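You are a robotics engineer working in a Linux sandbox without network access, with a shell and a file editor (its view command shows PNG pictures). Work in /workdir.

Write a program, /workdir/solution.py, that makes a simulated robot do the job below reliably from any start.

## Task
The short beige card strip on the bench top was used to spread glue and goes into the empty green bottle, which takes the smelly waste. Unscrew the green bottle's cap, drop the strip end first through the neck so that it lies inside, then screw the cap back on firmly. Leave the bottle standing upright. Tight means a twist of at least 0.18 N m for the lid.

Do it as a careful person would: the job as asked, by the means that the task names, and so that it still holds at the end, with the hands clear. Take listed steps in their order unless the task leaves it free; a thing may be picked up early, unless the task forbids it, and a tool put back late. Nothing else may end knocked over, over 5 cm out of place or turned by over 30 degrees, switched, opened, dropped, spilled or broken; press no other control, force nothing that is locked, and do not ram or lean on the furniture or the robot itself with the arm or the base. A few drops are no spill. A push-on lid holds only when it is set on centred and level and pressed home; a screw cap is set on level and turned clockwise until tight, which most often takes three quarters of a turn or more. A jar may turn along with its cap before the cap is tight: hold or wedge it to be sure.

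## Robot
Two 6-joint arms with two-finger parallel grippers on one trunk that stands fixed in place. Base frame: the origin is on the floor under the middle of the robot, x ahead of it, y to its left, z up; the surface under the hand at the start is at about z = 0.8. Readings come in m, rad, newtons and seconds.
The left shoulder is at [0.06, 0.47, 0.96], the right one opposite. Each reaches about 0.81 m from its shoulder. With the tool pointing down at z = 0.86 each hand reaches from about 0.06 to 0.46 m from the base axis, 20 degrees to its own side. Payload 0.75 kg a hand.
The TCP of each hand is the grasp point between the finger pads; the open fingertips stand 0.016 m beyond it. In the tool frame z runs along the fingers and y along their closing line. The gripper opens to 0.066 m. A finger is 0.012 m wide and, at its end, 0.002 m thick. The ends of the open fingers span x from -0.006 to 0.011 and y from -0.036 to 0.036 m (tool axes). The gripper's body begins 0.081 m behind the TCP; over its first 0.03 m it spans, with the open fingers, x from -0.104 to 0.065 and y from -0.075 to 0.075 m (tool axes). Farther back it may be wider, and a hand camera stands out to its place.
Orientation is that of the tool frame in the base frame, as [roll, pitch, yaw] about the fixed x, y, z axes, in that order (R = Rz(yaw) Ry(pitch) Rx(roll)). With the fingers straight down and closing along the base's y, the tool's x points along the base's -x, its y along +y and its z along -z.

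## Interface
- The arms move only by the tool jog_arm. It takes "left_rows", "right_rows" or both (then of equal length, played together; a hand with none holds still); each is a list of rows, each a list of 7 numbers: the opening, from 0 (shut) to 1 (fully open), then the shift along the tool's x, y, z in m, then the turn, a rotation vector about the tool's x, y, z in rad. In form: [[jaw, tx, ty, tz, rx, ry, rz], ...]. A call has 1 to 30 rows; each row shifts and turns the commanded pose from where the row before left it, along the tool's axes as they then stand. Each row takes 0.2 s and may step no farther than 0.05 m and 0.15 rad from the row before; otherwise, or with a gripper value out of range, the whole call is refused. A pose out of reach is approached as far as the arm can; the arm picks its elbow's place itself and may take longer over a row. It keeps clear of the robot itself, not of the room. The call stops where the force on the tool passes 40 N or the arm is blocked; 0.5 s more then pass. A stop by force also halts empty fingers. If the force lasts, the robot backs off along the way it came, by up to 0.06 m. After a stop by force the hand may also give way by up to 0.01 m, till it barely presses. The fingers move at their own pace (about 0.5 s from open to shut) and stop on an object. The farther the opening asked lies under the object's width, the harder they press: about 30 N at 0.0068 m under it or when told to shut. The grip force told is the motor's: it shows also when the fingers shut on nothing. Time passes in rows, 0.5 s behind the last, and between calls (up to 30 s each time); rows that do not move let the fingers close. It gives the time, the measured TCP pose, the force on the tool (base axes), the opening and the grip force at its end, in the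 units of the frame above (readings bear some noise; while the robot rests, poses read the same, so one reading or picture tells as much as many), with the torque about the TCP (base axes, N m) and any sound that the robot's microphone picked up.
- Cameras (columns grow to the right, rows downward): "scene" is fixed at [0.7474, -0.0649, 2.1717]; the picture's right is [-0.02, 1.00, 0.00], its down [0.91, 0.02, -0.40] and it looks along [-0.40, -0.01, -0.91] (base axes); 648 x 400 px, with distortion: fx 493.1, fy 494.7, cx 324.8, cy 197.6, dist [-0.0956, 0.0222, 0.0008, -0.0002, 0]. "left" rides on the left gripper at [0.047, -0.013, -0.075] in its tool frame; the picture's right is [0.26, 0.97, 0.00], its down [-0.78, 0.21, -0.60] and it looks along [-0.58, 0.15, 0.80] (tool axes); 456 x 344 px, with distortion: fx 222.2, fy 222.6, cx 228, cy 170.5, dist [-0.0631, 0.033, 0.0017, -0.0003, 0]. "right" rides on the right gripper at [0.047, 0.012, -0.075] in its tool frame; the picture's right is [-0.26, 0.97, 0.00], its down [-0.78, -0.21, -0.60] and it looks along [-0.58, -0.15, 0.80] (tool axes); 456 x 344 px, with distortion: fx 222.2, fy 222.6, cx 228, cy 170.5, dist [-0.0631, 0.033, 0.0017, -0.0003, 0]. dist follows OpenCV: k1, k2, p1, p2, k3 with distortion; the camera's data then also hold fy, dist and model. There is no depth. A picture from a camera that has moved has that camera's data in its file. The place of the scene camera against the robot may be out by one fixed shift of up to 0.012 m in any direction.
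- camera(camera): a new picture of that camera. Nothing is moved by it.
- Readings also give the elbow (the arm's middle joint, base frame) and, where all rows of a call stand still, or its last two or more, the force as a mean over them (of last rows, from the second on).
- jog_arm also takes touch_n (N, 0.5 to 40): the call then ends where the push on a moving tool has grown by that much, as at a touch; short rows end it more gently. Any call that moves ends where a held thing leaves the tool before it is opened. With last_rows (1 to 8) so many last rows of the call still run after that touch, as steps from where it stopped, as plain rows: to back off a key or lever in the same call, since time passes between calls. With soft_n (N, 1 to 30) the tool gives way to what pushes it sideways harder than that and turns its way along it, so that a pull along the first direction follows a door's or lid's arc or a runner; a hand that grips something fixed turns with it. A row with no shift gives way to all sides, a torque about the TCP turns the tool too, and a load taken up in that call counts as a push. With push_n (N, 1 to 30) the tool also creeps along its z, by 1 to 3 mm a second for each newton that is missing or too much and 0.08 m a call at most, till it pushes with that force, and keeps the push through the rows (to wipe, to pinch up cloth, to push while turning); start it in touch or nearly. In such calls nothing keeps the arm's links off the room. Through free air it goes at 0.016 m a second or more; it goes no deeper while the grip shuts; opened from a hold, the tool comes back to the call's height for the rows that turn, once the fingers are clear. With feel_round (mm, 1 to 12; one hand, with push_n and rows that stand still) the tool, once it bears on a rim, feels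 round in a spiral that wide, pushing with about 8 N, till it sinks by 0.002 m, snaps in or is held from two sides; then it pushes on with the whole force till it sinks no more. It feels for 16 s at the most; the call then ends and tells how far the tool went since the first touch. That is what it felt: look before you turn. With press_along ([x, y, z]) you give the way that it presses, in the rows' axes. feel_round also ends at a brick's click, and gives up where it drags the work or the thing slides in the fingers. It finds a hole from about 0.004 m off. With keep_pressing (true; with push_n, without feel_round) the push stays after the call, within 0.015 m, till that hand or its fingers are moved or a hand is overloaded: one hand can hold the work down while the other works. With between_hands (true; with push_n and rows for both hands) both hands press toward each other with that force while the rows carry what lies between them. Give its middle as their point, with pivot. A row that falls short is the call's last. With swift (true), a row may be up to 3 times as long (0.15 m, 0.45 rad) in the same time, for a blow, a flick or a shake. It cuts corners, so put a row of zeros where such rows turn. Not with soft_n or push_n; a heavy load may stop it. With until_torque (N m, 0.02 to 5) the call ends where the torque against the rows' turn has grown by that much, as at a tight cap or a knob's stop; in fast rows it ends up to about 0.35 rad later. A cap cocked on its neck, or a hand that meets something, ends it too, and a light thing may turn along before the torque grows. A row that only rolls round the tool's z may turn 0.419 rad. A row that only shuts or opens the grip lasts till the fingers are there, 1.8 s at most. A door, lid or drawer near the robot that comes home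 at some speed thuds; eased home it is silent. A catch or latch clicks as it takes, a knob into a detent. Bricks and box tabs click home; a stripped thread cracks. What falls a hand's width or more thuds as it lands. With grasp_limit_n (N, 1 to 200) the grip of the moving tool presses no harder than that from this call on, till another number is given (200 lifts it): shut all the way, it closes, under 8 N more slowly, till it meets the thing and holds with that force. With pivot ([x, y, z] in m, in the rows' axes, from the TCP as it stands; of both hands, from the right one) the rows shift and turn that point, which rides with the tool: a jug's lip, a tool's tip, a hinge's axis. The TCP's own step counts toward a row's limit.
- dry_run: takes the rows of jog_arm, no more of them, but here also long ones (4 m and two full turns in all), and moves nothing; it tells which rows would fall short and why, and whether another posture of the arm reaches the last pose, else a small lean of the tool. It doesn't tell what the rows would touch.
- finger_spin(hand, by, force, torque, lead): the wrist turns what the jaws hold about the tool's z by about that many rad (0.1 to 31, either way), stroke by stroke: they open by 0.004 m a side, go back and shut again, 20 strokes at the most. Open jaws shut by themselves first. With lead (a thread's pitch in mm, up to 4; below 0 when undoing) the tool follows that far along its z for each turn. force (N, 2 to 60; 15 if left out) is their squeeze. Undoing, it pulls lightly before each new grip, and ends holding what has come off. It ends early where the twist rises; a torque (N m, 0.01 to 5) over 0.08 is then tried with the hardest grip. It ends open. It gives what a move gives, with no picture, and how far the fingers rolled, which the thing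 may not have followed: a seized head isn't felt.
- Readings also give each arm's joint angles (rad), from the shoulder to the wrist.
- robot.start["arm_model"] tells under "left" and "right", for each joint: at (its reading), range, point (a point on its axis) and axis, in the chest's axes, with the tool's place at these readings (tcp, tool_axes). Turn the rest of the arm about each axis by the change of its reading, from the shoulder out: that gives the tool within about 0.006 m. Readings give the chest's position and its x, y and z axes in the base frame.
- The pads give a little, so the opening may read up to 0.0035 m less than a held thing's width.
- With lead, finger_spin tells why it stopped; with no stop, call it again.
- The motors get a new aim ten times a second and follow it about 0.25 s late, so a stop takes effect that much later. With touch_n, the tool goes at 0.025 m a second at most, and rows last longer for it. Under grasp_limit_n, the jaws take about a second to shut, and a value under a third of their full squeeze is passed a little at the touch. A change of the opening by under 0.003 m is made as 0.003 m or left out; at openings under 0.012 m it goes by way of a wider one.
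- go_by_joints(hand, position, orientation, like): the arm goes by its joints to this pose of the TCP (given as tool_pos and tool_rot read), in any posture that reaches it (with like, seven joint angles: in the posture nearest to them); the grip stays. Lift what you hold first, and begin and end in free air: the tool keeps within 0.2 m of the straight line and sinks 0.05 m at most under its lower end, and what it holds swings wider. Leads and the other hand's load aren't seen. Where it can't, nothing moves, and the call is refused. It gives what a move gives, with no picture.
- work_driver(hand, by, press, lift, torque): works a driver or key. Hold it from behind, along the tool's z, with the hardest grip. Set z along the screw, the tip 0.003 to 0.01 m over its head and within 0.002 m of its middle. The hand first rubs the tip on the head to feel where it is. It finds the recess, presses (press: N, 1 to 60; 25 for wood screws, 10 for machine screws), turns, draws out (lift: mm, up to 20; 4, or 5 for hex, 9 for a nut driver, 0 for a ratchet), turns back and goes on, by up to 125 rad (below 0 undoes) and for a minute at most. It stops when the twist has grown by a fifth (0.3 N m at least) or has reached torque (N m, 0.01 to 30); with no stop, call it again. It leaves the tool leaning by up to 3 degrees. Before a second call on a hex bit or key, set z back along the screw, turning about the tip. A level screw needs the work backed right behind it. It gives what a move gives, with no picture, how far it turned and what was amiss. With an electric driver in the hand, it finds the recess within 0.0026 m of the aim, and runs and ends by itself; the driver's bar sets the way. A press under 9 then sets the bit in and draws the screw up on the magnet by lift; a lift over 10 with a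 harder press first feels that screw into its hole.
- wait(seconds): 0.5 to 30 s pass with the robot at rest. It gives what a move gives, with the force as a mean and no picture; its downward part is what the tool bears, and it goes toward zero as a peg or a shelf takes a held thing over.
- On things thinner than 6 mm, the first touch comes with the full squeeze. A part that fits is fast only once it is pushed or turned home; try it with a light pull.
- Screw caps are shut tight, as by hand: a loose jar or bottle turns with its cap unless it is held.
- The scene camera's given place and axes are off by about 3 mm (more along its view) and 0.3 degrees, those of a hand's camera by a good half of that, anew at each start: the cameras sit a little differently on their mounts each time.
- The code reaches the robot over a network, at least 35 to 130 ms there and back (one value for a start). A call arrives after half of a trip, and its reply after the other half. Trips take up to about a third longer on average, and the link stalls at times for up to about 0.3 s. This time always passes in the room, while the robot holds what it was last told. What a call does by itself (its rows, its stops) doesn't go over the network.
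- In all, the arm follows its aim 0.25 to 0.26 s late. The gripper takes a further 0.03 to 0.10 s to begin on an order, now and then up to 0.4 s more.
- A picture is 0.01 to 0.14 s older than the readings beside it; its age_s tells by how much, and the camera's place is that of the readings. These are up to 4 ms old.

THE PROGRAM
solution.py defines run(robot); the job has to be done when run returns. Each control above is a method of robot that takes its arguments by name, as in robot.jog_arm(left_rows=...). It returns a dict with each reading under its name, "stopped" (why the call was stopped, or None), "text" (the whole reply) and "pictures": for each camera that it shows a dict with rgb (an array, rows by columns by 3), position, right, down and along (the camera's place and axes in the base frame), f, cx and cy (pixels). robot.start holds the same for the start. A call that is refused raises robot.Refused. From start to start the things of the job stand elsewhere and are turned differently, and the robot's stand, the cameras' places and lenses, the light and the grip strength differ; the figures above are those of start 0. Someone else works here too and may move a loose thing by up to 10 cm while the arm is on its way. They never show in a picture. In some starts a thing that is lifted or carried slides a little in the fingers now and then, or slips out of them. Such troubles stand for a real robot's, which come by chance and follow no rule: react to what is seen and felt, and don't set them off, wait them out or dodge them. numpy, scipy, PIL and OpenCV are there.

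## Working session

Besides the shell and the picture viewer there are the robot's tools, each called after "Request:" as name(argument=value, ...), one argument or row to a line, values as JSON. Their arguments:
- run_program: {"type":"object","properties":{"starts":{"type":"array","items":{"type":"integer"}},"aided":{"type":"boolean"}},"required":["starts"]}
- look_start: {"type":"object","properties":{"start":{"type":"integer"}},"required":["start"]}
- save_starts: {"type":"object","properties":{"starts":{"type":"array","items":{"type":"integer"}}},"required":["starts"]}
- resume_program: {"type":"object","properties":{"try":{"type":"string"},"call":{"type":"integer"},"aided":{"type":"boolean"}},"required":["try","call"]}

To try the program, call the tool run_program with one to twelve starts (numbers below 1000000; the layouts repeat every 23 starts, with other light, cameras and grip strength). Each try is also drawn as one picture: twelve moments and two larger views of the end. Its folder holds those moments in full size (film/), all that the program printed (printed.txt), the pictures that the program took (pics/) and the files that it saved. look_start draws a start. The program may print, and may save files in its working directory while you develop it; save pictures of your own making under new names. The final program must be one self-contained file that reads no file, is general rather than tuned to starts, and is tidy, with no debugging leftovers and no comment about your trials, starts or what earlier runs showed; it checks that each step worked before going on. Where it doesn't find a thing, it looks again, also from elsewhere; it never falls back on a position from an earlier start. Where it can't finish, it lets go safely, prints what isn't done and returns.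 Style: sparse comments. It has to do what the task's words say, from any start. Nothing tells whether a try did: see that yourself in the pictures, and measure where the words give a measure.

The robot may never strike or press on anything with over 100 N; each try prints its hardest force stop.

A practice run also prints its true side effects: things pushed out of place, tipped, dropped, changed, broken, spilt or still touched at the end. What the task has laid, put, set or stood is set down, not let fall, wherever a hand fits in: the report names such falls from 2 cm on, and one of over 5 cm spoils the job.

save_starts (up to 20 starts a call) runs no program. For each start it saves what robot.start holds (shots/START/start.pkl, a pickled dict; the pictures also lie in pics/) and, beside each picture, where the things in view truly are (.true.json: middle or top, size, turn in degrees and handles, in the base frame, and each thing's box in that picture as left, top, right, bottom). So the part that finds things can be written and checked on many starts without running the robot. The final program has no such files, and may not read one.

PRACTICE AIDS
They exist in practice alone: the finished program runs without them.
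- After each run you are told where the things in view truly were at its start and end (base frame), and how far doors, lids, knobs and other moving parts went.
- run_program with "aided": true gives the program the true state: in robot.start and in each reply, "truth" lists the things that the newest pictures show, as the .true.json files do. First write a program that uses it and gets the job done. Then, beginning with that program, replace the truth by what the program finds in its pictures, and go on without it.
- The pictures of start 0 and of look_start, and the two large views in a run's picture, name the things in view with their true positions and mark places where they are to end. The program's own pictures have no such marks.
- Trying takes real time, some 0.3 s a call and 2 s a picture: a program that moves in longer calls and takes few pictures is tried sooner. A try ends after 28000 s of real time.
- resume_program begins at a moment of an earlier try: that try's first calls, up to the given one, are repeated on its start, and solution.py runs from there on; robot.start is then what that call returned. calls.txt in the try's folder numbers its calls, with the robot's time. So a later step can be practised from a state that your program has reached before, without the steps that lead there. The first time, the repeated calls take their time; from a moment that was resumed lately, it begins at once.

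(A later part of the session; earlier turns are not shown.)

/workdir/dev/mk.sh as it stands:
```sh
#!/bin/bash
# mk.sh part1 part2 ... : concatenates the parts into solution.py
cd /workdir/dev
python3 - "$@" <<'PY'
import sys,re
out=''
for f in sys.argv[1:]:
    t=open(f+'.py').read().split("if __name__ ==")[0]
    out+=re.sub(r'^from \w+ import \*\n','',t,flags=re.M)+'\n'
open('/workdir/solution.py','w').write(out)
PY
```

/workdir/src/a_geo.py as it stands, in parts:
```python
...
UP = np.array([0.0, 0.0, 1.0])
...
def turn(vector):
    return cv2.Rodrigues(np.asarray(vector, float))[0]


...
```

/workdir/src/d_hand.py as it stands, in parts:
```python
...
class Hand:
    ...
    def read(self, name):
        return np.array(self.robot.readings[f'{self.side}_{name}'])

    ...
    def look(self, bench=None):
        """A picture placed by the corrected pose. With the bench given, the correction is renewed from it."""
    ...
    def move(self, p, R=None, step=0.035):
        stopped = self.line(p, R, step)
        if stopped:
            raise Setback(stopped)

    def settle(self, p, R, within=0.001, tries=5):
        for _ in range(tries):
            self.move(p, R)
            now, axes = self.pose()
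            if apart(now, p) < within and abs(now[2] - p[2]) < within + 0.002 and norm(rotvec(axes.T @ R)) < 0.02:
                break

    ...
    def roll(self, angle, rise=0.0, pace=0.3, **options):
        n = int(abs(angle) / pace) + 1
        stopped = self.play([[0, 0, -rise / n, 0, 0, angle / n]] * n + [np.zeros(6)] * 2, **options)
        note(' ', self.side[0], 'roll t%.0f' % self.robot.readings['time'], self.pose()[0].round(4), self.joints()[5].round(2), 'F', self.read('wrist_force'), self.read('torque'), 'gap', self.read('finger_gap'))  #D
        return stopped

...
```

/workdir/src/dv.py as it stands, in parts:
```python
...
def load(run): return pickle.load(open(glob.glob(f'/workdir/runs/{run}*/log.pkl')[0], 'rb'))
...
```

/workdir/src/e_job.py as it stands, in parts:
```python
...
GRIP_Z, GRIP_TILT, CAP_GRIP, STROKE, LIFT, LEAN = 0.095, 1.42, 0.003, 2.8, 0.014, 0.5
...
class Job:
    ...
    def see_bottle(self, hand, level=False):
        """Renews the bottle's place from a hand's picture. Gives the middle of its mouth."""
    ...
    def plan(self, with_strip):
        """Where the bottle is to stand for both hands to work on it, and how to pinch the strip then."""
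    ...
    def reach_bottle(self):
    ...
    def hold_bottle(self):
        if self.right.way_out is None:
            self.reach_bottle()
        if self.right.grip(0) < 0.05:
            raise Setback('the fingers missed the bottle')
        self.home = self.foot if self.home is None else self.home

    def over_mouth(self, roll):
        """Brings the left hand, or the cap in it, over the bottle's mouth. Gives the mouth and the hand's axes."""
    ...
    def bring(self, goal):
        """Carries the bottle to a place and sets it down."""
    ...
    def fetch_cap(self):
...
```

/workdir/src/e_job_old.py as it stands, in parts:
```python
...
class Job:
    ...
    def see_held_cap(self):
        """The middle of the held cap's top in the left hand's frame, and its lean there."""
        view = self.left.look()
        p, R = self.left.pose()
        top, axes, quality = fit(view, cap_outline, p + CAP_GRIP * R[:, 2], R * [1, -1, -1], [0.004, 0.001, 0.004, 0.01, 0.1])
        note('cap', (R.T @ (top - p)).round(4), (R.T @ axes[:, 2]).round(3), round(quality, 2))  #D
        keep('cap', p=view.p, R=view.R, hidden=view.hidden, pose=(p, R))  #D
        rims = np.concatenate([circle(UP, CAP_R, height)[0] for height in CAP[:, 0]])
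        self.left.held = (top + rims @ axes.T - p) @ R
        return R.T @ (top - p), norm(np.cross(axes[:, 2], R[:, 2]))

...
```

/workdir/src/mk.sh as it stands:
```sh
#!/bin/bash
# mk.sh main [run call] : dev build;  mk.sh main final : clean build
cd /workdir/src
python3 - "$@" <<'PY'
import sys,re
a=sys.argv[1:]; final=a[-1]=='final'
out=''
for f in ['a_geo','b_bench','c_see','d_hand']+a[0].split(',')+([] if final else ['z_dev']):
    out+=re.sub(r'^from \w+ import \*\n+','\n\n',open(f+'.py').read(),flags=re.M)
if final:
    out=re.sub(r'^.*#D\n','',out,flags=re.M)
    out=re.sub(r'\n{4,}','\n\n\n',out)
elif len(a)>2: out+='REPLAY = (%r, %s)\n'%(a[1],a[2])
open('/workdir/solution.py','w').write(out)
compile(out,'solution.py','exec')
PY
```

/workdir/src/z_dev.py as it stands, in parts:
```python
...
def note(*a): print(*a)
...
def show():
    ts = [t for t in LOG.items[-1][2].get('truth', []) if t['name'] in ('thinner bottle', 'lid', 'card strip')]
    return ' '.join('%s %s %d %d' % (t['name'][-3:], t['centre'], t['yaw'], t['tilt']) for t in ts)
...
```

View /tmp/m.png

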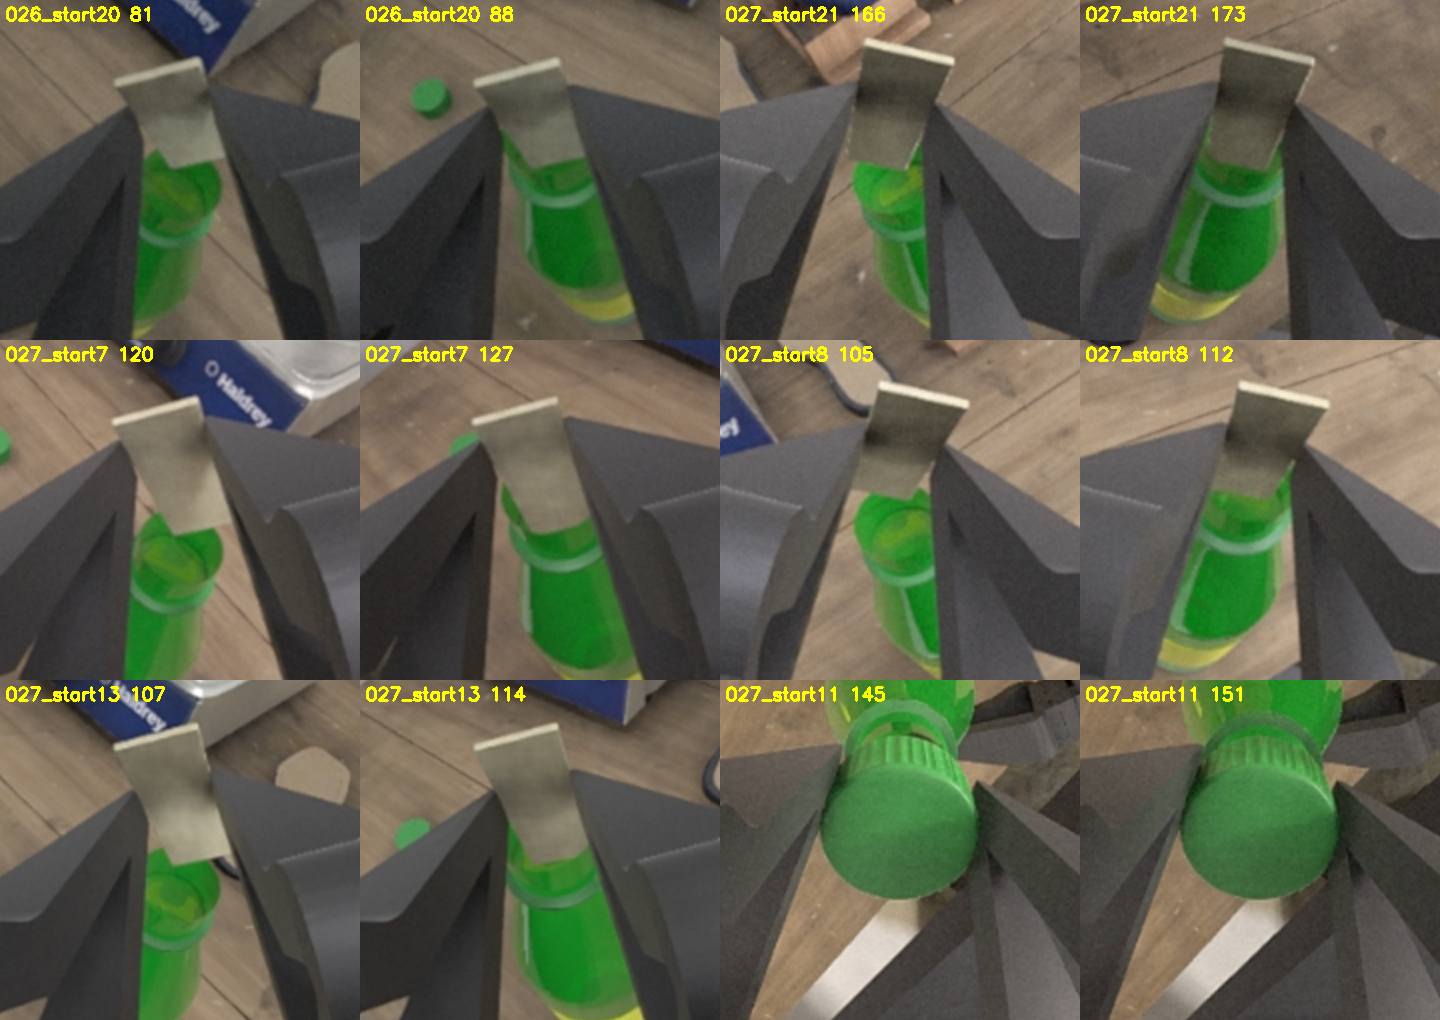

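```bash
cd /workdir/src; grep -B4 -A3 '===== screw_on 0' ../runs/027_start11/out.txt | cut -c1-150; cat > x6.py <<'E'


def screw_on(self):
    self.bring(self.plan(False)[0])
    self.reach_bottle()
    self.fetch_cap()
    hand = self.left
    mouth, upright = self.over_mouth(-STROKE)
    aside = upright[:, 1]
    ahead = np.cross(aside, UP)
    tip, axis = hand.tip, hand.axis
    level = turn(np.cross(upright @ axis, UP)) @ upright
    for ex, ey, ez in ((0, 0, 0), (2, 0, 0), (-2, 0, 0), (0, 2, 0), (0, -2, 0), (3, 0, -2), (-3, 0, 2), (0, 0, 3), (0, 0, -3), (4, 0, 0), (-4, 0, 0)):
        note('TRIAL', ex, ey, ez)
        err = (ex * ahead + ey * aside + ez * UP) / 1000
        def pose(d, h, lean):
            R = turn(lean * np.cross(UP, aside)) @ level
            return mouth + err + d * aside + h * UP - R @ tip, R
        try:
            hand.move(*pose(0.004, 0.014, 0.35))
            hand.settle(*pose(0.004, 0.009, 0.35), tries=3)
            hand.look(); note('AT hover', show())
            for way in ((0.004, -0.001, 0.35), (-0.003, -0.001, 0.35), (-0.003, -0.003, 0.15), (-0.002, -0.005, 0), (0, -0.009, 0)):
                hand.move(*pose(*way), step=0.002)
                hand.look()
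                p, R = hand.pose(); c = p + R @ hand.tip - mouth
                note('AT', way, np.round(np.array([c @ ahead, c @ aside, c[2]]) * 1e3, 1), show())
        except Setback as s:
            note('AT fail', s)
        hand.move(hand.pose()[0] + 0.022 * UP, step=0.004)
        mouth = self.see_bottle(hand)
        tip, axis = hand.tip, hand.axis
        level = turn(np.cross(upright @ axis, UP)) @ upright
    raise SystemError('enough')


Job.screw_on = screw_on
E
sed -n 1,5p ../runs/027_start11/calls.txt
```

```text
  room [0.03 0.03 0.03 0.03]
  r t228 [ 0.2677 -0.4494  1.1297] err [-2.3  0.6 -0.3] [ 0.9 -0.8  0.1] F [9.9 2.1 5.8] gap 0.066 q [ 0.  -0.5  1.8  0.1  1.8  0.1]
  #111 pic scene tle [0.357, 0.113, 0.901] 169 0 rip [0.357, 0.114, 0.829] -129 90 lid [0.364, 0.332, 0.808] 21 0
strip [(np.float64(13.8), array([0.5451, 0.1516, 0.8   ]), 121)]
===== screw_on 0
plan 0.0 None [0.35 0.12 0.8 ] [0.35 0.12 0.8 ]
  r grip 0.066 0.066 0.1 [ 0.2674 -0.4495  1.1295]
  room [0.03 0.03 0.03 0.03]
1 3.8 s jog_arm
2 5.5 s jog_arm
3 5.6 s camera
4 6.9 s camera
5 7.3 s camera
```

```bash
cd /workdir/src; ./mk.sh e_job,x6 027_start11 111
```

```text
(no output)
```

Request:
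resume_program(
  try="027_start11",
  call=111,
  aided=true,
)

```text
start 11: the program ran to its end; ended at 479 s after 205 calls; force stops 0; side effects: thinner bottle was pushed out of place; thinner bottle/cap is still touched; picture: runs/028_start11/film.png
truly, at the start (base frame, m): thinner bottle middle [0.479, 0.224, 0.901], turned 169.0 degrees; card strip middle [0.432, -0.058, 0.801], turned 158.0 degrees; lid middle [0.479, 0.224, 0.998], turned 169.0 degrees; lasting margin middle [0.571, -0.298, 0.9], its own corners [[0.64, -0.27, 0.887], [0.522, -0.269, 0.914], [0.522, -0.322, 0.914], [0.64, -0.337, 0.887]], 44% lying open
truly, at the end (base frame, m): thinner bottle middle [0.357, 0.114, 0.901], turned 168.0 degrees; lid middle [0.358, 0.109, 1.026], turned 131.0 degrees; bound insole middle [0.65, 0.151, 0.807], turned 2.0 degrees; shoe on its last middle [0.64, -0.001, 0.853], turned -180.0 degrees; bound insole middle [0.65, 0.151, 0.802], turned 0.0 degrees; lasting margin middle [0.571, -0.152, 0.901], its own corners [[0.64, -0.113, 0.887], [0.522, -0.128, 0.915], [0.522, -0.181, 0.916], [0.64, -0.18, 0.887]], 49% lying open; bench stove knob middle [0.55, 0.408, 0.858], turned to 0.0 degrees (shut 0.0, open 150.0); shoe on its last middle [0.64, -0.151, 0.853], turned -180.0 degrees
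truly, parts that move: bench stove knob turns from 0 (shut) to 150 (open) degrees: 0 at the start, 0 to 0 on the way, 0 at the end; pincer handle turns from 0 (shut) to 42 (open) degrees: 10 at the start, 10 to 10 on the way, 10 at the end
SOUND heard: thud
 Traceback (most recent call last):
```

```bash
cd /workdir/runs; grep 'TRIAL\|^AT\|held cap' 028_start11/out.txt | sed 's/rip \[.*lid/lid/; s/  */ /g' | tail -n +5 | awk '/held cap/{h=$0; next} {print $0 " | " h; h=""}' | sed 's/held cap//'
```

```text
TRIAL 0 0 0 |  [-0.7 -1.3 0.4] [-0. -3.3 0. ] 0.84
AT hover tle [0.357, 0.113, 0.901] 169 0 lid [0.349, 0.109, 1.018] 131 20 |  [ 0.5 -0.1 2.9] [-0.1 -4.8 0. ] 0.67
AT (0.004, -0.001, 0.35) [0.1 2.7 1.1] tle [0.357, 0.113, 0.901] 169 0 lid [0.351, 0.11, 1.012] 131 20 |  [ 0.1 -0.9 0.8] [0. 0.1 0. ] 0.73
AT (-0.003, -0.001, 0.35) [-2.8 -2.4 0.9] tle [0.358, 0.113, 0.902] 169 1 lid [0.357, 0.111, 1.01] 131 20 |  [ 1.1 -1. 2.5] [-0. -2.8 -0. ] 0.8
AT (-0.003, -0.003, 0.15) [-0.3 -2.8 -4.2] tle [0.358, 0.114, 0.902] 169 1 lid [0.358, 0.113, 1.006] 130 9 |  [ 0.6 -0.7 1.6] [-0. -1. -0.] 0.82
AT (-0.002, -0.005, 0) [-1.2 -3.1 -3.2] tle [0.358, 0.114, 0.902] 169 1 lid [0.36, 0.114, 1.006] 131 3 |  [ 0.9 -0.9 2.2] [ 0. -1.8 -0. ] 0.78
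AT (0, -0.009, 0) [-0.5 -0.2 -5.2] tle [0.357, 0.113, 0.901] 169 0 lid [0.357, 0.113, 1.006] 131 3 |  [ 0.7 -1. 1.3] [-0. -0.2 0. ] 0.88
TRIAL 2 0 0 |  [-0.7 -1.3 0.3] [ 0. -3.3 -0. ] 0.8
AT hover tle [0.357, 0.113, 0.901] 169 0 lid [0.349, 0.111, 1.02] 131 20 |  [-0.7 -1.3 0.7] [-0.1 -3.7 -0. ] 0.65
AT (0.004, -0.001, 0.35) [ 0.9 4.8 -0.4] tle [0.357, 0.113, 0.901] 169 0 lid [0.349, 0.111, 1.01] 130 20 |  [ 0.7 -0.6 2.3] [-0. -1.9 -0. ] 0.62
AT (-0.003, -0.001, 0.35) [ 2.4 -2.7 -1.3] tle [0.358, 0.114, 0.902] 169 1 lid [0.356, 0.114, 1.011] 131 20 |  [-0.1 -1.2 0.5] [0. 0.6 0. ] 0.68
AT (-0.003, -0.003, 0.15) [ 1. -3.8 -0.3] tle [0.358, 0.114, 0.902] 169 1 lid [0.359, 0.115, 1.01] 131 9 |  [ 0.8 -0.8 2.5] [-0.1 -1.2 -0. ] 0.7
AT (-0.002, -0.005, 0) [ 0.9 -2.2 -2.2] tle [0.357, 0.114, 0.902] 169 0 lid [0.358, 0.115, 1.008] 131 3 |  [ 1.4 -0.7 3. ] [ 0. -2.2 0. ] 0.74
AT (0, -0.009, 0) [-0.4 -0.9 -3.9] tle [0.357, 0.113, 0.901] 169 0 lid [0.357, 0.113, 1.007] 131 3 |  [ 1.1 -0.7 2.5] [ 0. -1.8 -0. ] 0.85
TRIAL -2 0 0 |  [-1. -1.2 0.2] [-0. -3.3 0. ] 0.82
AT hover tle [0.357, 0.113, 0.901] 169 0 lid [0.35, 0.107, 1.02] 130 20 |  [-1.3 -0.9 0. ] [-0.1 -2.7 -0. ] 0.81
AT (0.004, -0.001, 0.35) [-3.5 3.8 0.7] tle [0.357, 0.113, 0.901] 169 0 lid [0.351, 0.108, 1.011] 131 20 |  [ 0.9 -0.6 2.6] [-0. -2.4 0. ] 0.75
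AT (-0.003, -0.001, 0.35) [-4.1 -1.8 2.3] tle [0.358, 0.113, 0.902] 169 1 lid [0.357, 0.11, 1.012] 131 20 |  [ 1.1 -0.8 3. ] [ 0. -3.5 -0. ] 0.81
AT (-0.003, -0.003, 0.15) [-3.6 -3.2 -1.4] tle [0.358, 0.113, 0.902] 169 1 lid [0.36, 0.11, 1.01] 131 9 |  [ 0.7 -0.7 1.8] [-0. -0.9 0. ] 0.8
AT (-0.002, -0.005, 0) [-2.5 -2.3 -4.6] tle [0.358, 0.113, 0.902] 169 1 lid [0.36, 0.112, 1.007] 131 3 |  [ 0.9 -0.9 1.5] [ 0. -0.5 0. ] 0.86
AT (0, -0.009, 0) [-3. 0.9 -5.8] tle [0.357, 0.112, 0.902] 169 1 lid [0.357, 0.11, 1.007] 131 3 |  [ 0.5 -1.1 0.8] [-0. 0.2 0. ] 0.86
TRIAL 0 2 0 |  [-0.9 -1.4 0.7] [-0.1 -3.3 -0. ] 0.76
AT hover tle [0.357, 0.113, 0.901] 169 0 lid [0.349, 0.109, 1.02] 131 20 |  [0.7 0. 3.4] [-0. -5.8 0. ] 0.61
AT (0.004, -0.001, 0.35) [0.6 6.9 0.5] tle [0.357, 0.113, 0.901] 169 0 lid [0.347, 0.109, 1.014] 131 20 |  [-1. -1.3 0.3] [-0.1 -2.9 0. ] 0.68
AT (-0.003, -0.001, 0.35) [-1. -2.1 -1.6] tle [0.358, 0.114, 0.902] 169 1 lid [0.356, 0.113, 1.01] 131 21 |  [ 0.4 -1. 2.5] [-0.1 -6. -0. ] 0.67
AT (-0.003, -0.003, 0.15) [-0.6 -1.6 -2.5] tle [0.357, 0.113, 0.902] 169 0 lid [0.357, 0.112, 1.011] 131 9 |  [-0.6 -1. 0.7] [-0. -3.8 -0. ] 0.75
AT (-0.002, -0.005, 0) [-1.7 -1. -3.4] tle [0.357, 0.113, 0.902] 169 0 lid [0.358, 0.113, 1.008] 131 3 |  [ 1.1 -0.9 2.2] [ 0. -1.1 -0. ] 0.85
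AT (0, -0.009, 0) [-1.2 1.9 -5.5] tle [0.356, 0.113, 0.902] 169 0 lid [0.355, 0.112, 1.006] 131 3 |  [ 1.1 -0.5 2.1] [-0. -0.4 -0. ] 0.89
TRIAL 0 -2 0 |  [-0.9 -1.2 0.4] [-0. -3.2 -0. ] 0.79
AT hover tle [0.357, 0.113, 0.901] 169 0 lid [0.352, 0.111, 1.021] 131 20 |  [-0.7 -1.2 0.8] [-0. -4. -0.] 0.69
AT (0.004, -0.001, 0.35) [-2. 1.6 -0.8] tle [0.357, 0.113, 0.901] 169 0 lid [0.353, 0.111, 1.009] 131 20 |  [ 0.2 -1. 2.3] [ 0. -5.9 0. ] 0.69
AT (-0.003, -0.001, 0.35) [-2. -4.4 -2.1] tle [0.359, 0.114, 0.902] 169 1 lid [0.359, 0.112, 1.008] 131 20 |  [-0.4 -1. 1.6] [-0.1 -4.9 -0. ] 0.87
AT (-0.003, -0.003, 0.15) [ 0.4 -4.9 -1.2] tle [0.359, 0.114, 0.902] 169 1 lid [0.361, 0.115, 1.01] 131 9 |  [-0.8 -1.5 0.9] [-0. -3.6 -0. ] 0.73
AT (-0.002, -0.005, 0) [-0.7 -4.9 -2.8] tle [0.359, 0.114, 0.902] 169 1 lid [0.362, 0.115, 1.007] 131 3 |  [ 1. -0.6 2.2] [ 0. -1.5 -0. ] 0.8
AT (0, -0.009, 0) [-1.4 -2.6 -6. ] tle [0.358, 0.113, 0.902] 169 1 lid [0.361, 0.113, 1.005] 131 3 |  [-0.5 -1.3 1.3] [-0. -4.3 0. ] 0.93
TRIAL 3 0 -2 |  [-0.7 -1.3 0.2] [-0.1 -3.1 -0. ] 0.82
AT hover tle [0.358, 0.114, 0.902] 169 1 lid [0.351, 0.112, 1.021] 131 20 |  [-0.9 -1.1 0.8] [-0. -3.7 0. ] 0.65
AT (0.004, -0.001, 0.35) [3.1 3.3 1.1] tle [0.358, 0.114, 0.902] 169 1 lid [0.352, 0.113, 1.014] 131 20 |  [-0.8 -1. 0.6] [-0.1 -3.7 -0. ] 0.65
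AT (-0.003, -0.001, 0.35) [ 2.5 -3.1 -5.9] tle [0.359, 0.115, 0.902] 169 1 lid [0.358, 0.116, 1.006] 131 20 |  [ 0.5 -0.7 1.6] [-0. -1.1 -0. ] 0.88
AT (-0.003, -0.003, 0.15) [ 1.7 -3.5 -3.3] tle [0.359, 0.115, 0.902] 169 1 lid [0.36, 0.116, 1.008] 131 9 |  [-0.2 -0.9 2. ] [-0. -5.4 0. ] 0.75
AT (-0.002, -0.005, 0) [ 1.5 -2. -5.1] tle [0.358, 0.115, 0.902] 169 1 lid [0.36, 0.117, 1.006] 131 3 |  [ 1.3 -0.7 2.4] [-0. -1.8 0. ] 0.8
AT (0, -0.009, 0) [ 0.7 -0.2 -6.1] tle [0.357, 0.114, 0.902] 169 0 lid [0.358, 0.115, 1.005] 131 3 |  [ 1.1 -1. 2.2] [-0. -1.7 -0. ] 0.86
TRIAL -3 0 2 |  [-0.8 -1.5 0.5] [-0.1 -3.2 -0. ] 0.84
AT hover tle [0.357, 0.114, 0.902] 169 0 lid [0.352, 0.107, 1.022] 131 20 |  [-1.4 -1.5 -0. ] [-0.1 -3. 0. ] 0.84
AT (0.004, -0.001, 0.35) [-3.2 3.6 3.5] tle [0.357, 0.114, 0.902] 169 0 lid [0.352, 0.107, 1.017] 131 20 |  [-1.1 -1.1 0.3] [-0. -2.9 0. ] 0.77
AT (-0.003, -0.001, 0.35) [-3.8 -3.5 0.8] tle [0.359, 0.113, 0.902] 169 1 lid [0.359, 0.111, 1.012] 131 20 |  [-0. -1. 2.3] [-0.1 -5.5 -0. ] 0.8
AT (-0.003, -0.003, 0.15) [-3.7 -3.1 -0.9] tle [0.359, 0.113, 0.902] 169 1 lid [0.361, 0.11, 1.012] 131 9 |  [-0.7 -1. 0.9] [ 0. -3.7 0. ] 0.77
AT (-0.002, -0.005, 0) [-4.1 -2.9 -2. ] tle [0.359, 0.113, 0.902] 169 1 lid [0.361, 0.111, 1.009] 131 3 |  [ 0.8 -0.7 2.1] [ 0. -1.1 -0. ] 0.87
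AT (0, -0.009, 0) [-4. -0.1 -2.9] tle [0.358, 0.112, 0.902] 169 1 lid [0.359, 0.11, 1.01] 131 3 |  [-0.7 -1. 0.8] [ 0. -3.9 -0. ] 0.81
TRIAL 0 0 3 |  [-0.9 -1.3 0.3] [-0. -3.1 0. ] 0.86
AT hover tle [0.357, 0.113, 0.901] 169 0 lid [0.35, 0.111, 1.027] 131 20 |  [-1. -1.3 0.3] [-0.1 -2.9 0. ] 0.65
AT (0.004, -0.001, 0.35) [0.1 3.9 1.5] tle [0.357, 0.113, 0.901] 169 0 lid [0.35, 0.109, 1.014] 131 20 |  [-1.2 -1.3 0.3] [-0. -2.8 -0. ] 0.72
AT (-0.003, -0.001, 0.35) [-0.2 -3.2 1.4] tle [0.358, 0.113, 0.902] 169 1 lid [0.357, 0.112, 1.014] 131 20 |  [-1.2 -1. 0.3] [-0. -2.9 0. ] 0.73
AT (-0.003, -0.003, 0.15) [ 1. -3.2 0.5] tle [0.358, 0.114, 0.902] 169 1 lid [0.359, 0.114, 1.013] 131 9 |  [-0.9 -1.2 0.8] [-0.1 -3.8 0. ] 0.73
AT (-0.002, -0.005, 0) [-0.5 -1.8 -0.9] tle [0.357, 0.113, 0.902] 169 0 lid [0.359, 0.113, 1.012] 131 3 |  [-0.5 -1.1 0.6] [-0. -3.4 0. ] 0.75
AT (0, -0.009, 0) [-2.7 -1. -1.7] tle [0.357, 0.111, 0.902] 169 1 lid [0.36, 0.11, 1.011] 131 2 |  [-1. -1.1 0.5] [-0. -3.2 0. ] 0.75
TRIAL 0 0 -3 |  [-1. -1.2 0.1] [-0. -3.1 0. ] 0.82
AT hover tle [0.357, 0.113, 0.901] 169 0 lid [0.35, 0.109, 1.017] 131 20 |  [-0.8 -0.6 0.9] [-0. -3.8 -0. ] 0.75
AT (0.004, -0.001, 0.35) [-1.9 3.9 1. ] tle [0.357, 0.113, 0.901] 169 0 lid [0.351, 0.11, 1.011] 131 20 |  [ 0.4 -0.8 2.8] [ 0. -6. -0.] 0.65
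AT (-0.003, -0.001, 0.35) [-2.4 -2. -1.6] tle [0.36, 0.114, 0.902] 169 1 lid [0.357, 0.111, 1.009] 131 20 |  [ 0.2 -0.8 2.5] [-0. -5.5 0. ] 0.65
AT (-0.003, -0.003, 0.15) [-2.5 -3.6 -1.2] tle [0.36, 0.114, 0.902] 169 1 lid [0.359, 0.112, 1.009] 131 9 |  [ 0.2 -0.7 2.7] [-0. -5.4 -0. ] 0.69
AT (-0.002, -0.005, 0) [-0.7 -2.5 -2.2] tle [0.359, 0.114, 0.902] 169 1 lid [0.36, 0.113, 1.011] 131 2 |  [-1. -1. 0.1] [-0. -3. 0.] 0.77
AT (0, -0.009, 0) [-2.6 -1.9 -0.4] tle [0.359, 0.113, 0.901] 169 1 lid [0.359, 0.112, 1.01] 131 2 |  [ 0.1 -0.3 2.1] [ 0. -4.7 0. ] 0.7
TRIAL 4 0 0 |  [ 0.3 -0.8 1.2] [-0. -0.4 -0. ] 0.62
AT hover tle [0.357, 0.113, 0.901] 169 0 lid [0.349, 0.114, 1.019] 130 20 |  [-0.7 -1.1 0.7] [ 0. -3.4 0. ] 0.68
AT (0.004, -0.001, 0.35) [1.5 4.7 1.2] tle [0.357, 0.113, 0.902] 169 0 lid [0.349, 0.113, 1.011] 130 20 |  [ 0.4 -0.7 2.9] [-0. -6. -0.] 0.63
AT (-0.003, -0.001, 0.35) [ 4.9 -2.8 -2.1] tle [0.36, 0.116, 0.902] 169 2 lid [0.355, 0.116, 1.01] 131 20 |  [-1.1 -1. 0.1] [-0. -2.5 0. ] 0.7
AT (-0.003, -0.003, 0.15) [ 4.7 -2. -1.7] tle [0.36, 0.116, 0.902] 169 2 lid [0.357, 0.117, 1.011] 131 9 |  [-1.3 -1. 0.3] [-0. -2.9 -0. ] 0.75
AT (-0.002, -0.005, 0) [ 3.9 -2.2 -0.8] tle [0.361, 0.116, 0.902] 169 2 lid [0.359, 0.117, 1.011] 132 0 |  [-1. -1.3 0.1] [-0. -2.8 0. ] 0.77
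AT (0, -0.009, 0) [ 3.2 0.6 -1.5] tle [0.36, 0.115, 0.902] 169 1 lid [0.356, 0.115, 1.011] 131 1 |  [-1.1 -1.2 0.1] [-0. -2.9 -0. ] 0.75
TRIAL -4 0 0 |  [-0.8 -1.3 0.5] [-0. -3.1 0. ] 0.79
AT hover tle [0.358, 0.114, 0.901] 169 0 lid [0.353, 0.106, 1.024] 131 20 |  [-1.2 -1.1 0.4] [-0. -3.1 0. ] 0.75
AT (0.004, -0.001, 0.35) [-2.8 2.3 -1.9] tle [0.358, 0.114, 0.902] 169 0 lid [0.353, 0.108, 1.011] 132 20 |  [-0.9 -0.7 0.5] [-0. -3.1 -0. ] 0.72
AT (-0.003, -0.001, 0.35) [-4.1 -2.6 -1.6] tle [0.361, 0.114, 0.902] 168 2 lid [0.359, 0.108, 1.011] 131 20 |  [-1.2 -1.1 0.2] [ 0. -2.7 0. ] 0.73
AT (-0.003, -0.003, 0.15) [-3.3 -3.1 -2.3] tle [0.359, 0.113, 0.902] 168 2 lid [0.361, 0.11, 1.011] 132 9 |  [-1. -1.2 0.5] [ 0. -3.3 -0. ] 0.78
AT (-0.002, -0.005, 0) [-3.7 -3.1 -6. ] tle [0.359, 0.113, 0.902] 168 2 lid [0.363, 0.11, 1.007] 132 3 |  [-0.1 -1.1 0.7] [-0.1 1.3 0. ] 0.89
AT (0, -0.009, 0) [-4.2 1. -5.8] tle [0.358, 0.112, 0.902] 168 1 lid [0.359, 0.109, 1.007] 131 3 |  [-0.9 -1.3 0.2] [ 0. -3.2 0. ] 0.86
```

```bash
cd /workdir/runs; grep -n -B12 -A14 feel_round 010_start19/solution.py | cut -c1-200; ls 010_start19; tail -40 010_start19/out.txt 2>/dev/null | cut -c1-330 || tail -40 010_start19/printed.txt
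```

```text
527-    u = np.array([np.cos(az), np.sin(az), 0])
528-    L.jog(p + 0.03 * UP - 0.03 * u, tool_R(az, 0, 0.0)); L.look(); H.look()
529-    L.jog(p + 0.0 * UP - 0.06 * u, tool_R(az, 0.3, 0.0)); L.look()
530-    L.jog(p + 0.03 * UP, tool_R(az, 0, 0.0))
531-    R = tool_R(az, 0, -2.8)
532-    L.jog(p + 0.02 * UP, R); L.look()
533-    L.goto(p, R); L.look(); show(r, 'thinner bottle', 'lid')
534-    print('====')
535-    Z = [0.0] + [0.0] * 6
536-    def rep(o):
537-        print(o['text'].split('left_tool_pos')[0][:600], L.pose()[0].round(4), L.get('wrist_force'), L.get('torque')); L.look(); show(r, 'thinner bottle', 'lid')
538-    rep(r.jog_arm(left_rows=[[0, 0, 0, 0.002, 0, 0, 0]] * 3))
539:    rep(r.jog_arm(left_rows=[Z] * 10, push_n=8, feel_round=5))
540-    for k in range(5):
541-        rep(L.twist(1.1, 0, turn=0.2, push_n=5, until_torque=0.3))
542-        print(H.pose()[0].round(4), H.get('torque'))
543-    print(r.last['text'])
544-REPLAY = ('009_start19', 67)
545-
calls.txt
film
film.png
log.pkl
out.txt
pics
printed.txt
solution.py
time: 129.5
 [0.4195 0.0916 1.0089] [-4.4, -0.9, 10.1] [-0.51, 0.27, 0.03]
   TRUE [('tle', [0.423, 0.095, 0.902], -142.0, 2), ('lid', [0.425, 0.097, 1.001], 66.0, 2)]
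[0.4202 0.0907 0.8853] [0.12, -0.07, -0.05]
l twist t132 [0.418  0.0911 1.0075] -0.57 F [-10.0, 2.9, 7.6] [-0.62, 0.21, 0.06] gap 0.031  []
time: 132.2
 [0.418  0.0911 1.0075] [-10.0, 2.9, 7.6] [-0.62, 0.21, 0.06]
   TRUE [('tle', [0.422, 0.095, 0.902], -142.0, 2), ('lid', [0.424, 0.097, 1.0], 2.0, 1)]
[0.42   0.0909 0.8853] [0.0, 0.03, -0.05]
l twist t135 [0.4178 0.0914 1.0062] -1.67 F [7.0, -15.4, 23.9] [0.35, 0.81, 0.05] gap 0.031  []
time: 134.6
 [0.4178 0.0914 1.0062] [7.0, -15.4, 23.9] [0.35, 0.81, 0.05]
   TRUE [('tle', [0.423, 0.095, 0.902], -142.0, 2), ('lid', [0.426, 0.097, 0.999], -61.0, 2)]
[0.4204 0.0905 0.8852] [0.06, -0.08, -0.01]
l twist t137 [0.42   0.0921 1.0056] -2.54 F [3.3, -2.1, 3.8] [-0.03, -0.1, -0.41] gap 0.0313 stopped in row 6 (left hand): the torque grew by the amount asked; the commanded pose is now the measured one []
time: 136.6
 [0.42   0.0921 1.0056] [3.3, -2.1, 3.8] [-0.03, -0.1, -0.41]
   TRUE [('tle', [0.423, 0.095, 0.902], -142.0, 2), ('lid', [0.426, 0.097, 0.999], -105.0, 2)]
[0.4206 0.0903 0.8855] [-0.06, 0.08, 0.26]
time: 136.6
left_tool_pos: [0.4292, 0.0988, 1.0027]
left_tool_rot: [-3.133, -0.049, -0.199]
left_wrist_force: [3.3, -2.1, 3.8]
left_torque: [-0.03, -0.1, -0.41]
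left_finger_gap: 0.0313
left_gripper_force: 33.1
left_joint angles: [0.801, 0.595, 0.0, 0.885, -0.035, 1.625, -2.543]
left_elbow: [0.211, 0.3137, 1.1751]
right_tool_pos: [0.4299, 0.086, 0.8934]
right_tool_rot: [2.363, 1.419, -2.969]
right_wrist_force: [-1.8, -3.0, -0.3]
right_torque: [-0.06, 0.08, 0.26]
right_finger_gap: 0.0554
right_gripper_force: 32.6
right_joint angles: [0.995, 0.799, 0.0, 1.553, 0.063, -0.675, 0.061]
right_elbow: [0.2001, -0.255, 1.126]
left joints allow a turn about the tool's z of: [0.524, -5.411]
chest position: [-0.0002, 0.0001, 0.96]
chest axes: [[1.0, 0.0, 0.0001], [0.0, 1.0, 0.0001], [-0.0001, -0.0001, 1.0]]
stopped in row 6 (left hand): the torque grew by the amount asked; the commanded pose is now the measured one
```

```bash
cd /workdir/runs; sed -n '/====/,$p' 010_start19/out.txt | head -22 | cut -c1-500
```

```text
====
time: 106.0
 [0.4159 0.0921 1.0212] [20.4, -22.7, 8.9] [0.28, 0.3, 0.04]
   TRUE [('tle', [0.42, 0.095, 0.901], -141.0, 0), ('lid', [0.423, 0.096, 1.012], -166.0, 1)]
time: 124.0
 [0.4176 0.0924 1.0189] [5.4, -13.0, 26.4] [0.13, 0.6, 0.06]
   TRUE [('tle', [0.422, 0.094, 0.902], -142.0, 1), ('lid', [0.425, 0.096, 1.011], -167.0, 2)]
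l twist t127 [0.4186 0.0923 1.0094] 1.63 F [-3.2, -3.3, 10.5] [-0.22, 0.25, 0.01] gap 0.031  []
time: 126.9
 [0.4186 0.0923 1.0094] [-3.2, -3.3, 10.5] [-0.22, 0.25, 0.01]
   TRUE [('tle', [0.422, 0.095, 0.902], -142.0, 2), ('lid', [0.425, 0.096, 1.001], 129.0, 2)]
[0.4201 0.0907 0.8852] [-0.04, 0.06, -0.05]
l twist t130 [0.4195 0.0916 1.0089] 0.53 F [-4.4, -0.9, 10.1] [-0.51, 0.27, 0.03] gap 0.031  []
time: 129.5
 [0.4195 0.0916 1.0089] [-4.4, -0.9, 10.1] [-0.51, 0.27, 0.03]
   TRUE [('tle', [0.423, 0.095, 0.902], -142.0, 2), ('lid', [0.425, 0.097, 1.001], 66.0, 2)]
[0.4202 0.0907 0.8853] [0.12, -0.07, -0.05]
l twist t132 [0.418  0.0911 1.0075] -0.57 F [-10.0, 2.9, 7.6] [-0.62, 0.21, 0.06] gap 0.031  []
time: 132.2
 [0.418  0.0911 1.0075] [-10.0, 2.9, 7.6] [-0.62, 0.21, 0.06]
   TRUE [('tle', [0.422, 0.095, 0.902], -142.0, 2), ('lid', [0.424, 0.097, 1.0], 2.0, 1)]
[0.42   0.0909 0.8853] [0.0, 0.03, -0.05]
```

```bash
cd /workdir/src; cat > x6.py <<'E'


def screw_on(self):
    self.bring(self.plan(False)[0])
    self.reach_bottle()
    self.fetch_cap()
    hand = self.left
    hand.load = hand.load._replace(spread=[0.004, 0.001, 0.004, 0.005, 0.01])
    mouth, level = self.over_mouth(-1.3)
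    aside = level[:, 1]
    ahead = np.cross(aside, UP)
    for mode in ('A free', 'B free', 'A held', 'B held'):
      if mode == 'A held': self.hold_bottle(); mouth = self.see_bottle(hand)
      for ex, ey, ez in ((0, 0, 0), (2.5, 0, 0), (-2.5, 0, 0), (0, 2.5, 0), (0, -2.5, 0), (3, 2, 2)):
        note('TRIAL', mode, ex, ey, ez)
        tip = hand.tip
        err = (ex * ahead + ey * aside + ez * UP) / 1000
        def pose(d, h, lean):
            R = turn(lean * np.cross(UP, aside)) @ level
            return mouth + err + d * aside + h * UP - R @ tip, R
        try:
            if mode[0] == 'B':
                hand.move(*pose(0.004, 0.014, 0.35))
                hand.settle(*pose(0.004, 0.008, 0.35), tries=2)
                for way in ((0.004, -0.003, 0.35), (-0.003, -0.003, 0.35), (-0.003, -0.005, 0.15), (-0.001, -0.007, 0)):
                    hand.move(*pose(*way), step=0.002)
            else:
                hand.settle(*pose(0, 0.004, 0), tries=3)
                hand.move(*pose(0, 0, 0), step=0.002)
            hand.look()
            p, R = hand.pose(); c = p + R @ tip - mouth
            note('AT before', np.round(np.array([c @ ahead, c @ aside, c[2]]) * 1e3, 1), show())
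            hand.roll(-1.5, pace=0.1, push_n=3)
            hand.look()
            p, R = hand.pose(); c = p + R @ tip - mouth
            note('AT after ', np.round(np.array([c @ ahead, c @ aside, c[2]]) * 1e3, 1), show(), hand.read('wrist_force'))
        except Setback as s:
            note('AT fail', s)
        hand.move(hand.pose()[0] + 0.022 * UP, step=0.004)
        hand.move(*pose(0, 0.014, 0))
        mouth = self.see_bottle(hand)
    raise SystemError('enough')


Job.screw_on = screw_on
E
./mk.sh e_job,x6 027_start11 111
```

```text
(no output)
```

Request:
resume_program(
  try="027_start11",
  call=111,
  aided=true,
)

```text
start 11: the program ran to its end; ended at 586 s after 174 calls; force stops 3, the hardest at 45 N; side effects: thinner bottle tipped; thinner bottle was pushed out of place; picture: runs/029_start11/film.png
truly, at the start (base frame, m): thinner bottle middle [0.479, 0.224, 0.901], turned 169.0 degrees; card strip middle [0.432, -0.058, 0.801], turned 158.0 degrees; lid middle [0.479, 0.224, 0.998], turned 169.0 degrees; lasting margin middle [0.571, -0.298, 0.9], its own corners [[0.64, -0.27, 0.887], [0.522, -0.269, 0.914], [0.522, -0.322, 0.914], [0.64, -0.337, 0.887]], 44% lying open
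truly, at the end (base frame, m): thinner bottle middle [0.415, 0.3, 0.829], turned -50.0 degrees; lid middle [0.491, 0.366, 0.828], turned -50.0 degrees; bench stove knob middle [0.55, 0.408, 0.858], turned to 0.0 degrees (shut 0.0, open 150.0); lasting margin middle [0.571, -0.298, 0.9], its own corners [[0.64, -0.27, 0.887], [0.522, -0.269, 0.914], [0.522, -0.322, 0.914], [0.64, -0.337, 0.887]], 44% lying open
truly, parts that move: bench stove knob turns from 0 (shut) to 150 (open) degrees: 0 at the start, 0 to 0 on the way, 0 at the end
SOUND heard: thud
 Setback in screw_on: the bottle is not where it was
 Setback in screw_on: stopped in row 13 (left hand): the force on the tool passed its limit at 41 N (the readings are from after the stop); the commanded pose is now the measured one
 Setback in screw_on: stopped in row 4 (left hand): the force on the tool passed its limit at 44 N (the readings are from after the stop); the commanded pose is now the measured one
 Setback in screw_on: stopped in row 3 (left hand): the force on the tool passed its limit at 45 N (the readings are from after the stop); the commanded pose is now the measured one
 Setback in screw_on: the bottle is not where it was
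 Setback in screw_on: the bottle is not where it was
 Setback in put_back: the bottle is not where it was
 Setback in put_back: the bottle is not where it was
 Setback in put_back: the bottle is not where it was
 Setback in put_back: the bottle is not where it was
 Setback in put_back: the bottle is not where it was
 Setback in put_back: the bottle is not where it was
 Not done: the cap is not on tight; the bottle is not known to stand in its place
```

```bash
cd /workdir/runs; cat > /tmp/tr.sh <<'E'
grep 'TRIAL\|^AT\|held cap\|Trace\|Error\|STOP' /workdir/runs/$1/out.txt | sed 's/rip \[.*lid/lid/; s/  */ /g' | tail -n +5 | awk '/held cap/{h=$0; next} {print $0 " | " h; h=""}' | sed 's/held cap//'
E
sh /tmp/tr.sh 029_start11
```

```text
TRIAL A free 0 0 0 |  [-1.5 -0.4 -1.1] [-0. -0.1 0. ] 0.62
AT before [-0.9 0.4 1.3] tle [0.357, 0.113, 0.901] 169 0 lid [0.354, 0.112, 1.015] 45 0 |  [-0.2 -0.3 0.4] [ 0. -0.2 -0. ] 0.61
AT after [-2.1 1.8 -1.1] tle [0.352, 0.119, 0.903] 176 4 lid [0.352, 0.114, 1.012] 130 2 [ 4.6 -3.6 6.5] |  [-1.9 -1.4 -1.5] [-0. -0.1 -0. ] 0.62
TRIAL A free 2.5 0 0 |  [-1.5 -0.9 -1.1] [-0. -0.2 0. ] 0.68
AT before [ 1.7 -0. -0.4] tle [0.358, 0.115, 0.901] 177 0 lid [0.358, 0.115, 1.014] 45 0 |  [-1.5 -0.9 -1. ] [-0. -0.1 -0. ] 0.62
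AT after [ 2.7 -0.1 -12.7] tle [0.358, 0.117, 0.901] -126 0 lid [0.358, 0.117, 1.001] 130 0 [ 6. -5.6 12.8] |  [-0.9 -1.1 0.2] [-0. -0. -0.] 0.73
TRIAL A free -2.5 0 0 |  [-0.4 -0.7 0.3] [-0. -0.1 -0. ] 0.69
AT before [-3.1 -1.5 -0.3] tle [0.354, 0.11, 0.911] 148 0 lid [0.354, 0.11, 1.011] 45 0 |  [-0.5 -0.7 0.4] [ 0. -0.3 -0. ] 0.8
AT after [ -1.4 -2. -10.2] tle [0.354, 0.112, 0.901] -126 0 lid [0.354, 0.112, 1.001] 130 0 [ 7. -6.9 14.2] |  [-0.7 -1.3 0.4] [-0. 0.1 -0. ] 0.79
TRIAL A free 0 2.5 0 |  [-0.4 -0.5 0.4] [-0. -0.1 -0. ] 0.74
AT before [-0.3 1.8 -1.3] tle [0.351, 0.113, 0.91] 148 0 lid [0.352, 0.113, 1.01] 45 0 |  [-0.1 -0.6 0.4] [ 0. -0.2 -0. ] 0.76
AT after [ 1. 1.7 -10.2] tle [0.351, 0.115, 0.901] -127 0 lid [0.351, 0.115, 1.001] 130 0 [ 9.1 -8.6 15.9] |  [-0.7 -1.3 0.4] [-0. 0.1 -0. ] 0.84
TRIAL A free 0 -2.5 0 |  [-0.2 -0.6 0.6] [ 0. -0.2 -0. ] 0.7
AT before [-0.6 -2.9 1.3] tle [0.35, 0.109, 0.913] 148 0 lid [0.351, 0.109, 1.013] 45 0 |  [-0.5 -0.6 0.4] [ 0. -0.1 -0. ] 0.74
AT after [ 0.9 -2.4 -10.1] tle [0.35, 0.112, 0.901] -126 0 lid [0.35, 0.112, 1.001] 131 0 [ 3.8 -3.6 2.7] |  [-1.3 -1.4 0.1] [-0. -0.4 0. ] 0.91
TRIAL A free 3 2 2 |  [-0.5 -0.7 0.9] [ 0. -0.4 -0. ] 0.94
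AT before [3.1 1.8 2.1] tle [0.362, 0.114, 0.913] 148 1 lid [0.36, 0.113, 1.013] 45 1 |  [-0.7 -0.4 0.7] [ 0. -0.3 -0. ] 0.98
AT after [ 1.8 1. -9.9] tle [0.357, 0.113, 0.902] -126 1 lid [0.358, 0.113, 1.002] 131 1 [-3.6 1.7 3.4] |  [-0.8 -1.1 0.3] [-0. -0. 0.] 0.71
TRIAL B free 0 0 0 |  [-0.2 -0.4 0.6] [ 0. -0.2 -0. ] 0.76
AT before [ 0.1 -4. -6.5] tle [0.343, 0.103, 0.907] -146 11 lid [0.361, 0.109, 1.004] 45 11 |  [-0.1 -0.8 -0.7] [-0. -0. 0.] 0.73
AT after [-7.4 -3.7 -9.8] tle [0.351, 0.089, 0.904] -75 11 lid [0.352, 0.108, 1.001] 130 11 [-7.2 4.3 4.2] |  [-1.1 -1.2 -0.5] [-0. -0. 0.] 0.73
TRIAL B free 2.5 0 0 |  [-0.5 -0.3 -0.8] [-0. -0. -0.] 0.67
AT before [ 2.7 -4.3 -6.6] tle [0.339, 0.102, 0.905] -155 5 lid [0.348, 0.102, 1.004] 46 5 |  [-0.4 -0.7 -0.1] [-0. -0.1 0. ] 0.75
AT after [ 3.2 -5.3 -8.5] tle [0.346, 0.096, 0.903] -84 5 lid [0.347, 0.103, 1.002] 132 5 [ 3.2 -2.5 8.9] |  [-1.1 -0.9 -0.2] [-0. -0.2 -0. ] 0.86
TRIAL B free -2.5 0 0 |  [-0.3 -0.5 -0.2] [-0. -0.1 0. ] 0.71
AT before [-3.4 -3.3 -5.5] tle [0.337, 0.1, 0.907] -138 5 lid [0.333, 0.093, 1.006] 49 5 |  [-0.6 -0.7 0.2] [-0. 0.1 0. ] 0.75
AT after [ 3.6 -5. -10.4] tle [0.34, 0.108, 0.903] -102 7 lid [0.338, 0.095, 1.002] 135 7 [ 11.1 -11.3 16.3] |  [-0.6 -1.4 1.4] [-0. 0.1 -0. ] 0.77
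STOP stopped in row 13 (left hand): the force on the tool passed its limit at 41 N (the readings are from after the stop); the commanded pose is now the me |  [-0.2 -0.5 1.3] [ 0. -0.3 -0. ] 0.89
STOP stopped in row 4 (left hand): the force on the tool passed its limit at 44 N (the readings are from after the stop); the commanded pose is now the mea | 
STOP stopped in row 3 (left hand): the force on the tool passed its limit at 45 N (the readings are from after the stop); the commanded pose is now the mea | 
```

```bash
cd /workdir/src; python3 - <<'E'
s=open('x6.py').read()
s=s.replace("self.reach_bottle()","self.hold_bottle()").replace("self.over_mouth(-1.3)","self.over_mouth(-0.8)")
s=s.replace("('A free', 'B free', 'A held', 'B held')","('A', 'B')").replace("      if mode == 'A held': self.hold_bottle(); mouth = self.see_bottle(hand)\n","")
s=s.replace("((0, 0, 0), (2.5, 0, 0), (-2.5, 0, 0), (0, 2.5, 0), (0, -2.5, 0), (3, 2, 2))","((0, 0, 0), (2, 0, 0), (-2, 0, 0), (0, 2, 0), (0, -2, 0), (3, 2, 2), (-3, -2, -2), (0, 0, 0))")
s=s.replace("        hand.move(hand.pose()[0] + 0.022 * UP, step=0.004)\n","        hand.roll(-0.5, rise=0.006, pace=0.1)\n        hand.move(hand.pose()[0] + 0.016 * UP, step=0.004)\n        hand.look(); note('AT lifted', show())\n")
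s=s.replace("        mouth = self.see_bottle(hand)\n    raise","        try: mouth = self.see_bottle(hand)\n        except Setback: raise SystemError('lost')\n    raise")
open('x6.py','w').write(s)
E
./mk.sh e_job,x6 027_start11 111
```

```text
(no output)
```

Request:
resume_program(
  try="027_start11",
  call=111,
  aided=true,
)

```text
start 11: the program ran to its end; ended at 369 s after 66 calls; force stops 0; side effects: thinner bottle was pushed out of place; thinner bottle is still touched; picture: runs/030_start11/film.png
truly, at the start (base frame, m): thinner bottle middle [0.479, 0.224, 0.901], turned 169.0 degrees; card strip middle [0.432, -0.058, 0.801], turned 158.0 degrees; lid middle [0.479, 0.224, 0.998], turned 169.0 degrees; lasting margin middle [0.571, -0.298, 0.9], its own corners [[0.64, -0.27, 0.887], [0.522, -0.269, 0.914], [0.522, -0.322, 0.914], [0.64, -0.337, 0.887]], 44% lying open
truly, at the end (base frame, m): thinner bottle middle [0.347, 0.107, 0.902], turned 172.0 degrees; lid middle [0.347, 0.107, 1.002], turned 35.0 degrees; shoe on its last middle [0.64, -0.001, 0.853], turned -180.0 degrees; bound insole middle [0.65, 0.151, 0.807], turned 2.0 degrees; bound insole middle [0.65, 0.151, 0.802], turned 0.0 degrees; lasting margin middle [0.571, -0.152, 0.901], its own corners [[0.64, -0.113, 0.887], [0.522, -0.128, 0.915], [0.522, -0.181, 0.916], [0.64, -0.18, 0.887]], 49% lying open; bench stove knob middle [0.55, 0.408, 0.858], turned to 0.0 degrees (shut 0.0, open 150.0); shoe on its last middle [0.64, -0.151, 0.853], turned -180.0 degrees
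truly, parts that move: bench stove knob turns from 0 (shut) to 150 (open) degrees: 0 at the start, 0 to 0 on the way, 0 at the end
SOUND heard: thud
 Setback in screw_on: the cap slipped out of the fingers
 Traceback (most recent call last):
```

```bash
sh /tmp/tr.sh 030_start11
```

```text
TRIAL A 0 0 0 |  [ 1. -0.2 1.5] [ 0. 0. -0.] 0.71
AT before [-0. -0.5 -2.6] tle [0.355, 0.116, 0.902] 169 0 lid [0.356, 0.115, 1.008] 17 0 |  [ 1.1 -0.5 1.7] [ 0. -0.1 0. ] 0.75
AT fail the cap slipped out of the fingers | 
STOP stopped in row 3 (left hand): the held thing left the tool; the commanded pose is now the measured one | 
Traceback (most recent call last): | 
TypeError: unsupported operand type(s) for +: 'NoneType' and 'float' | 
```

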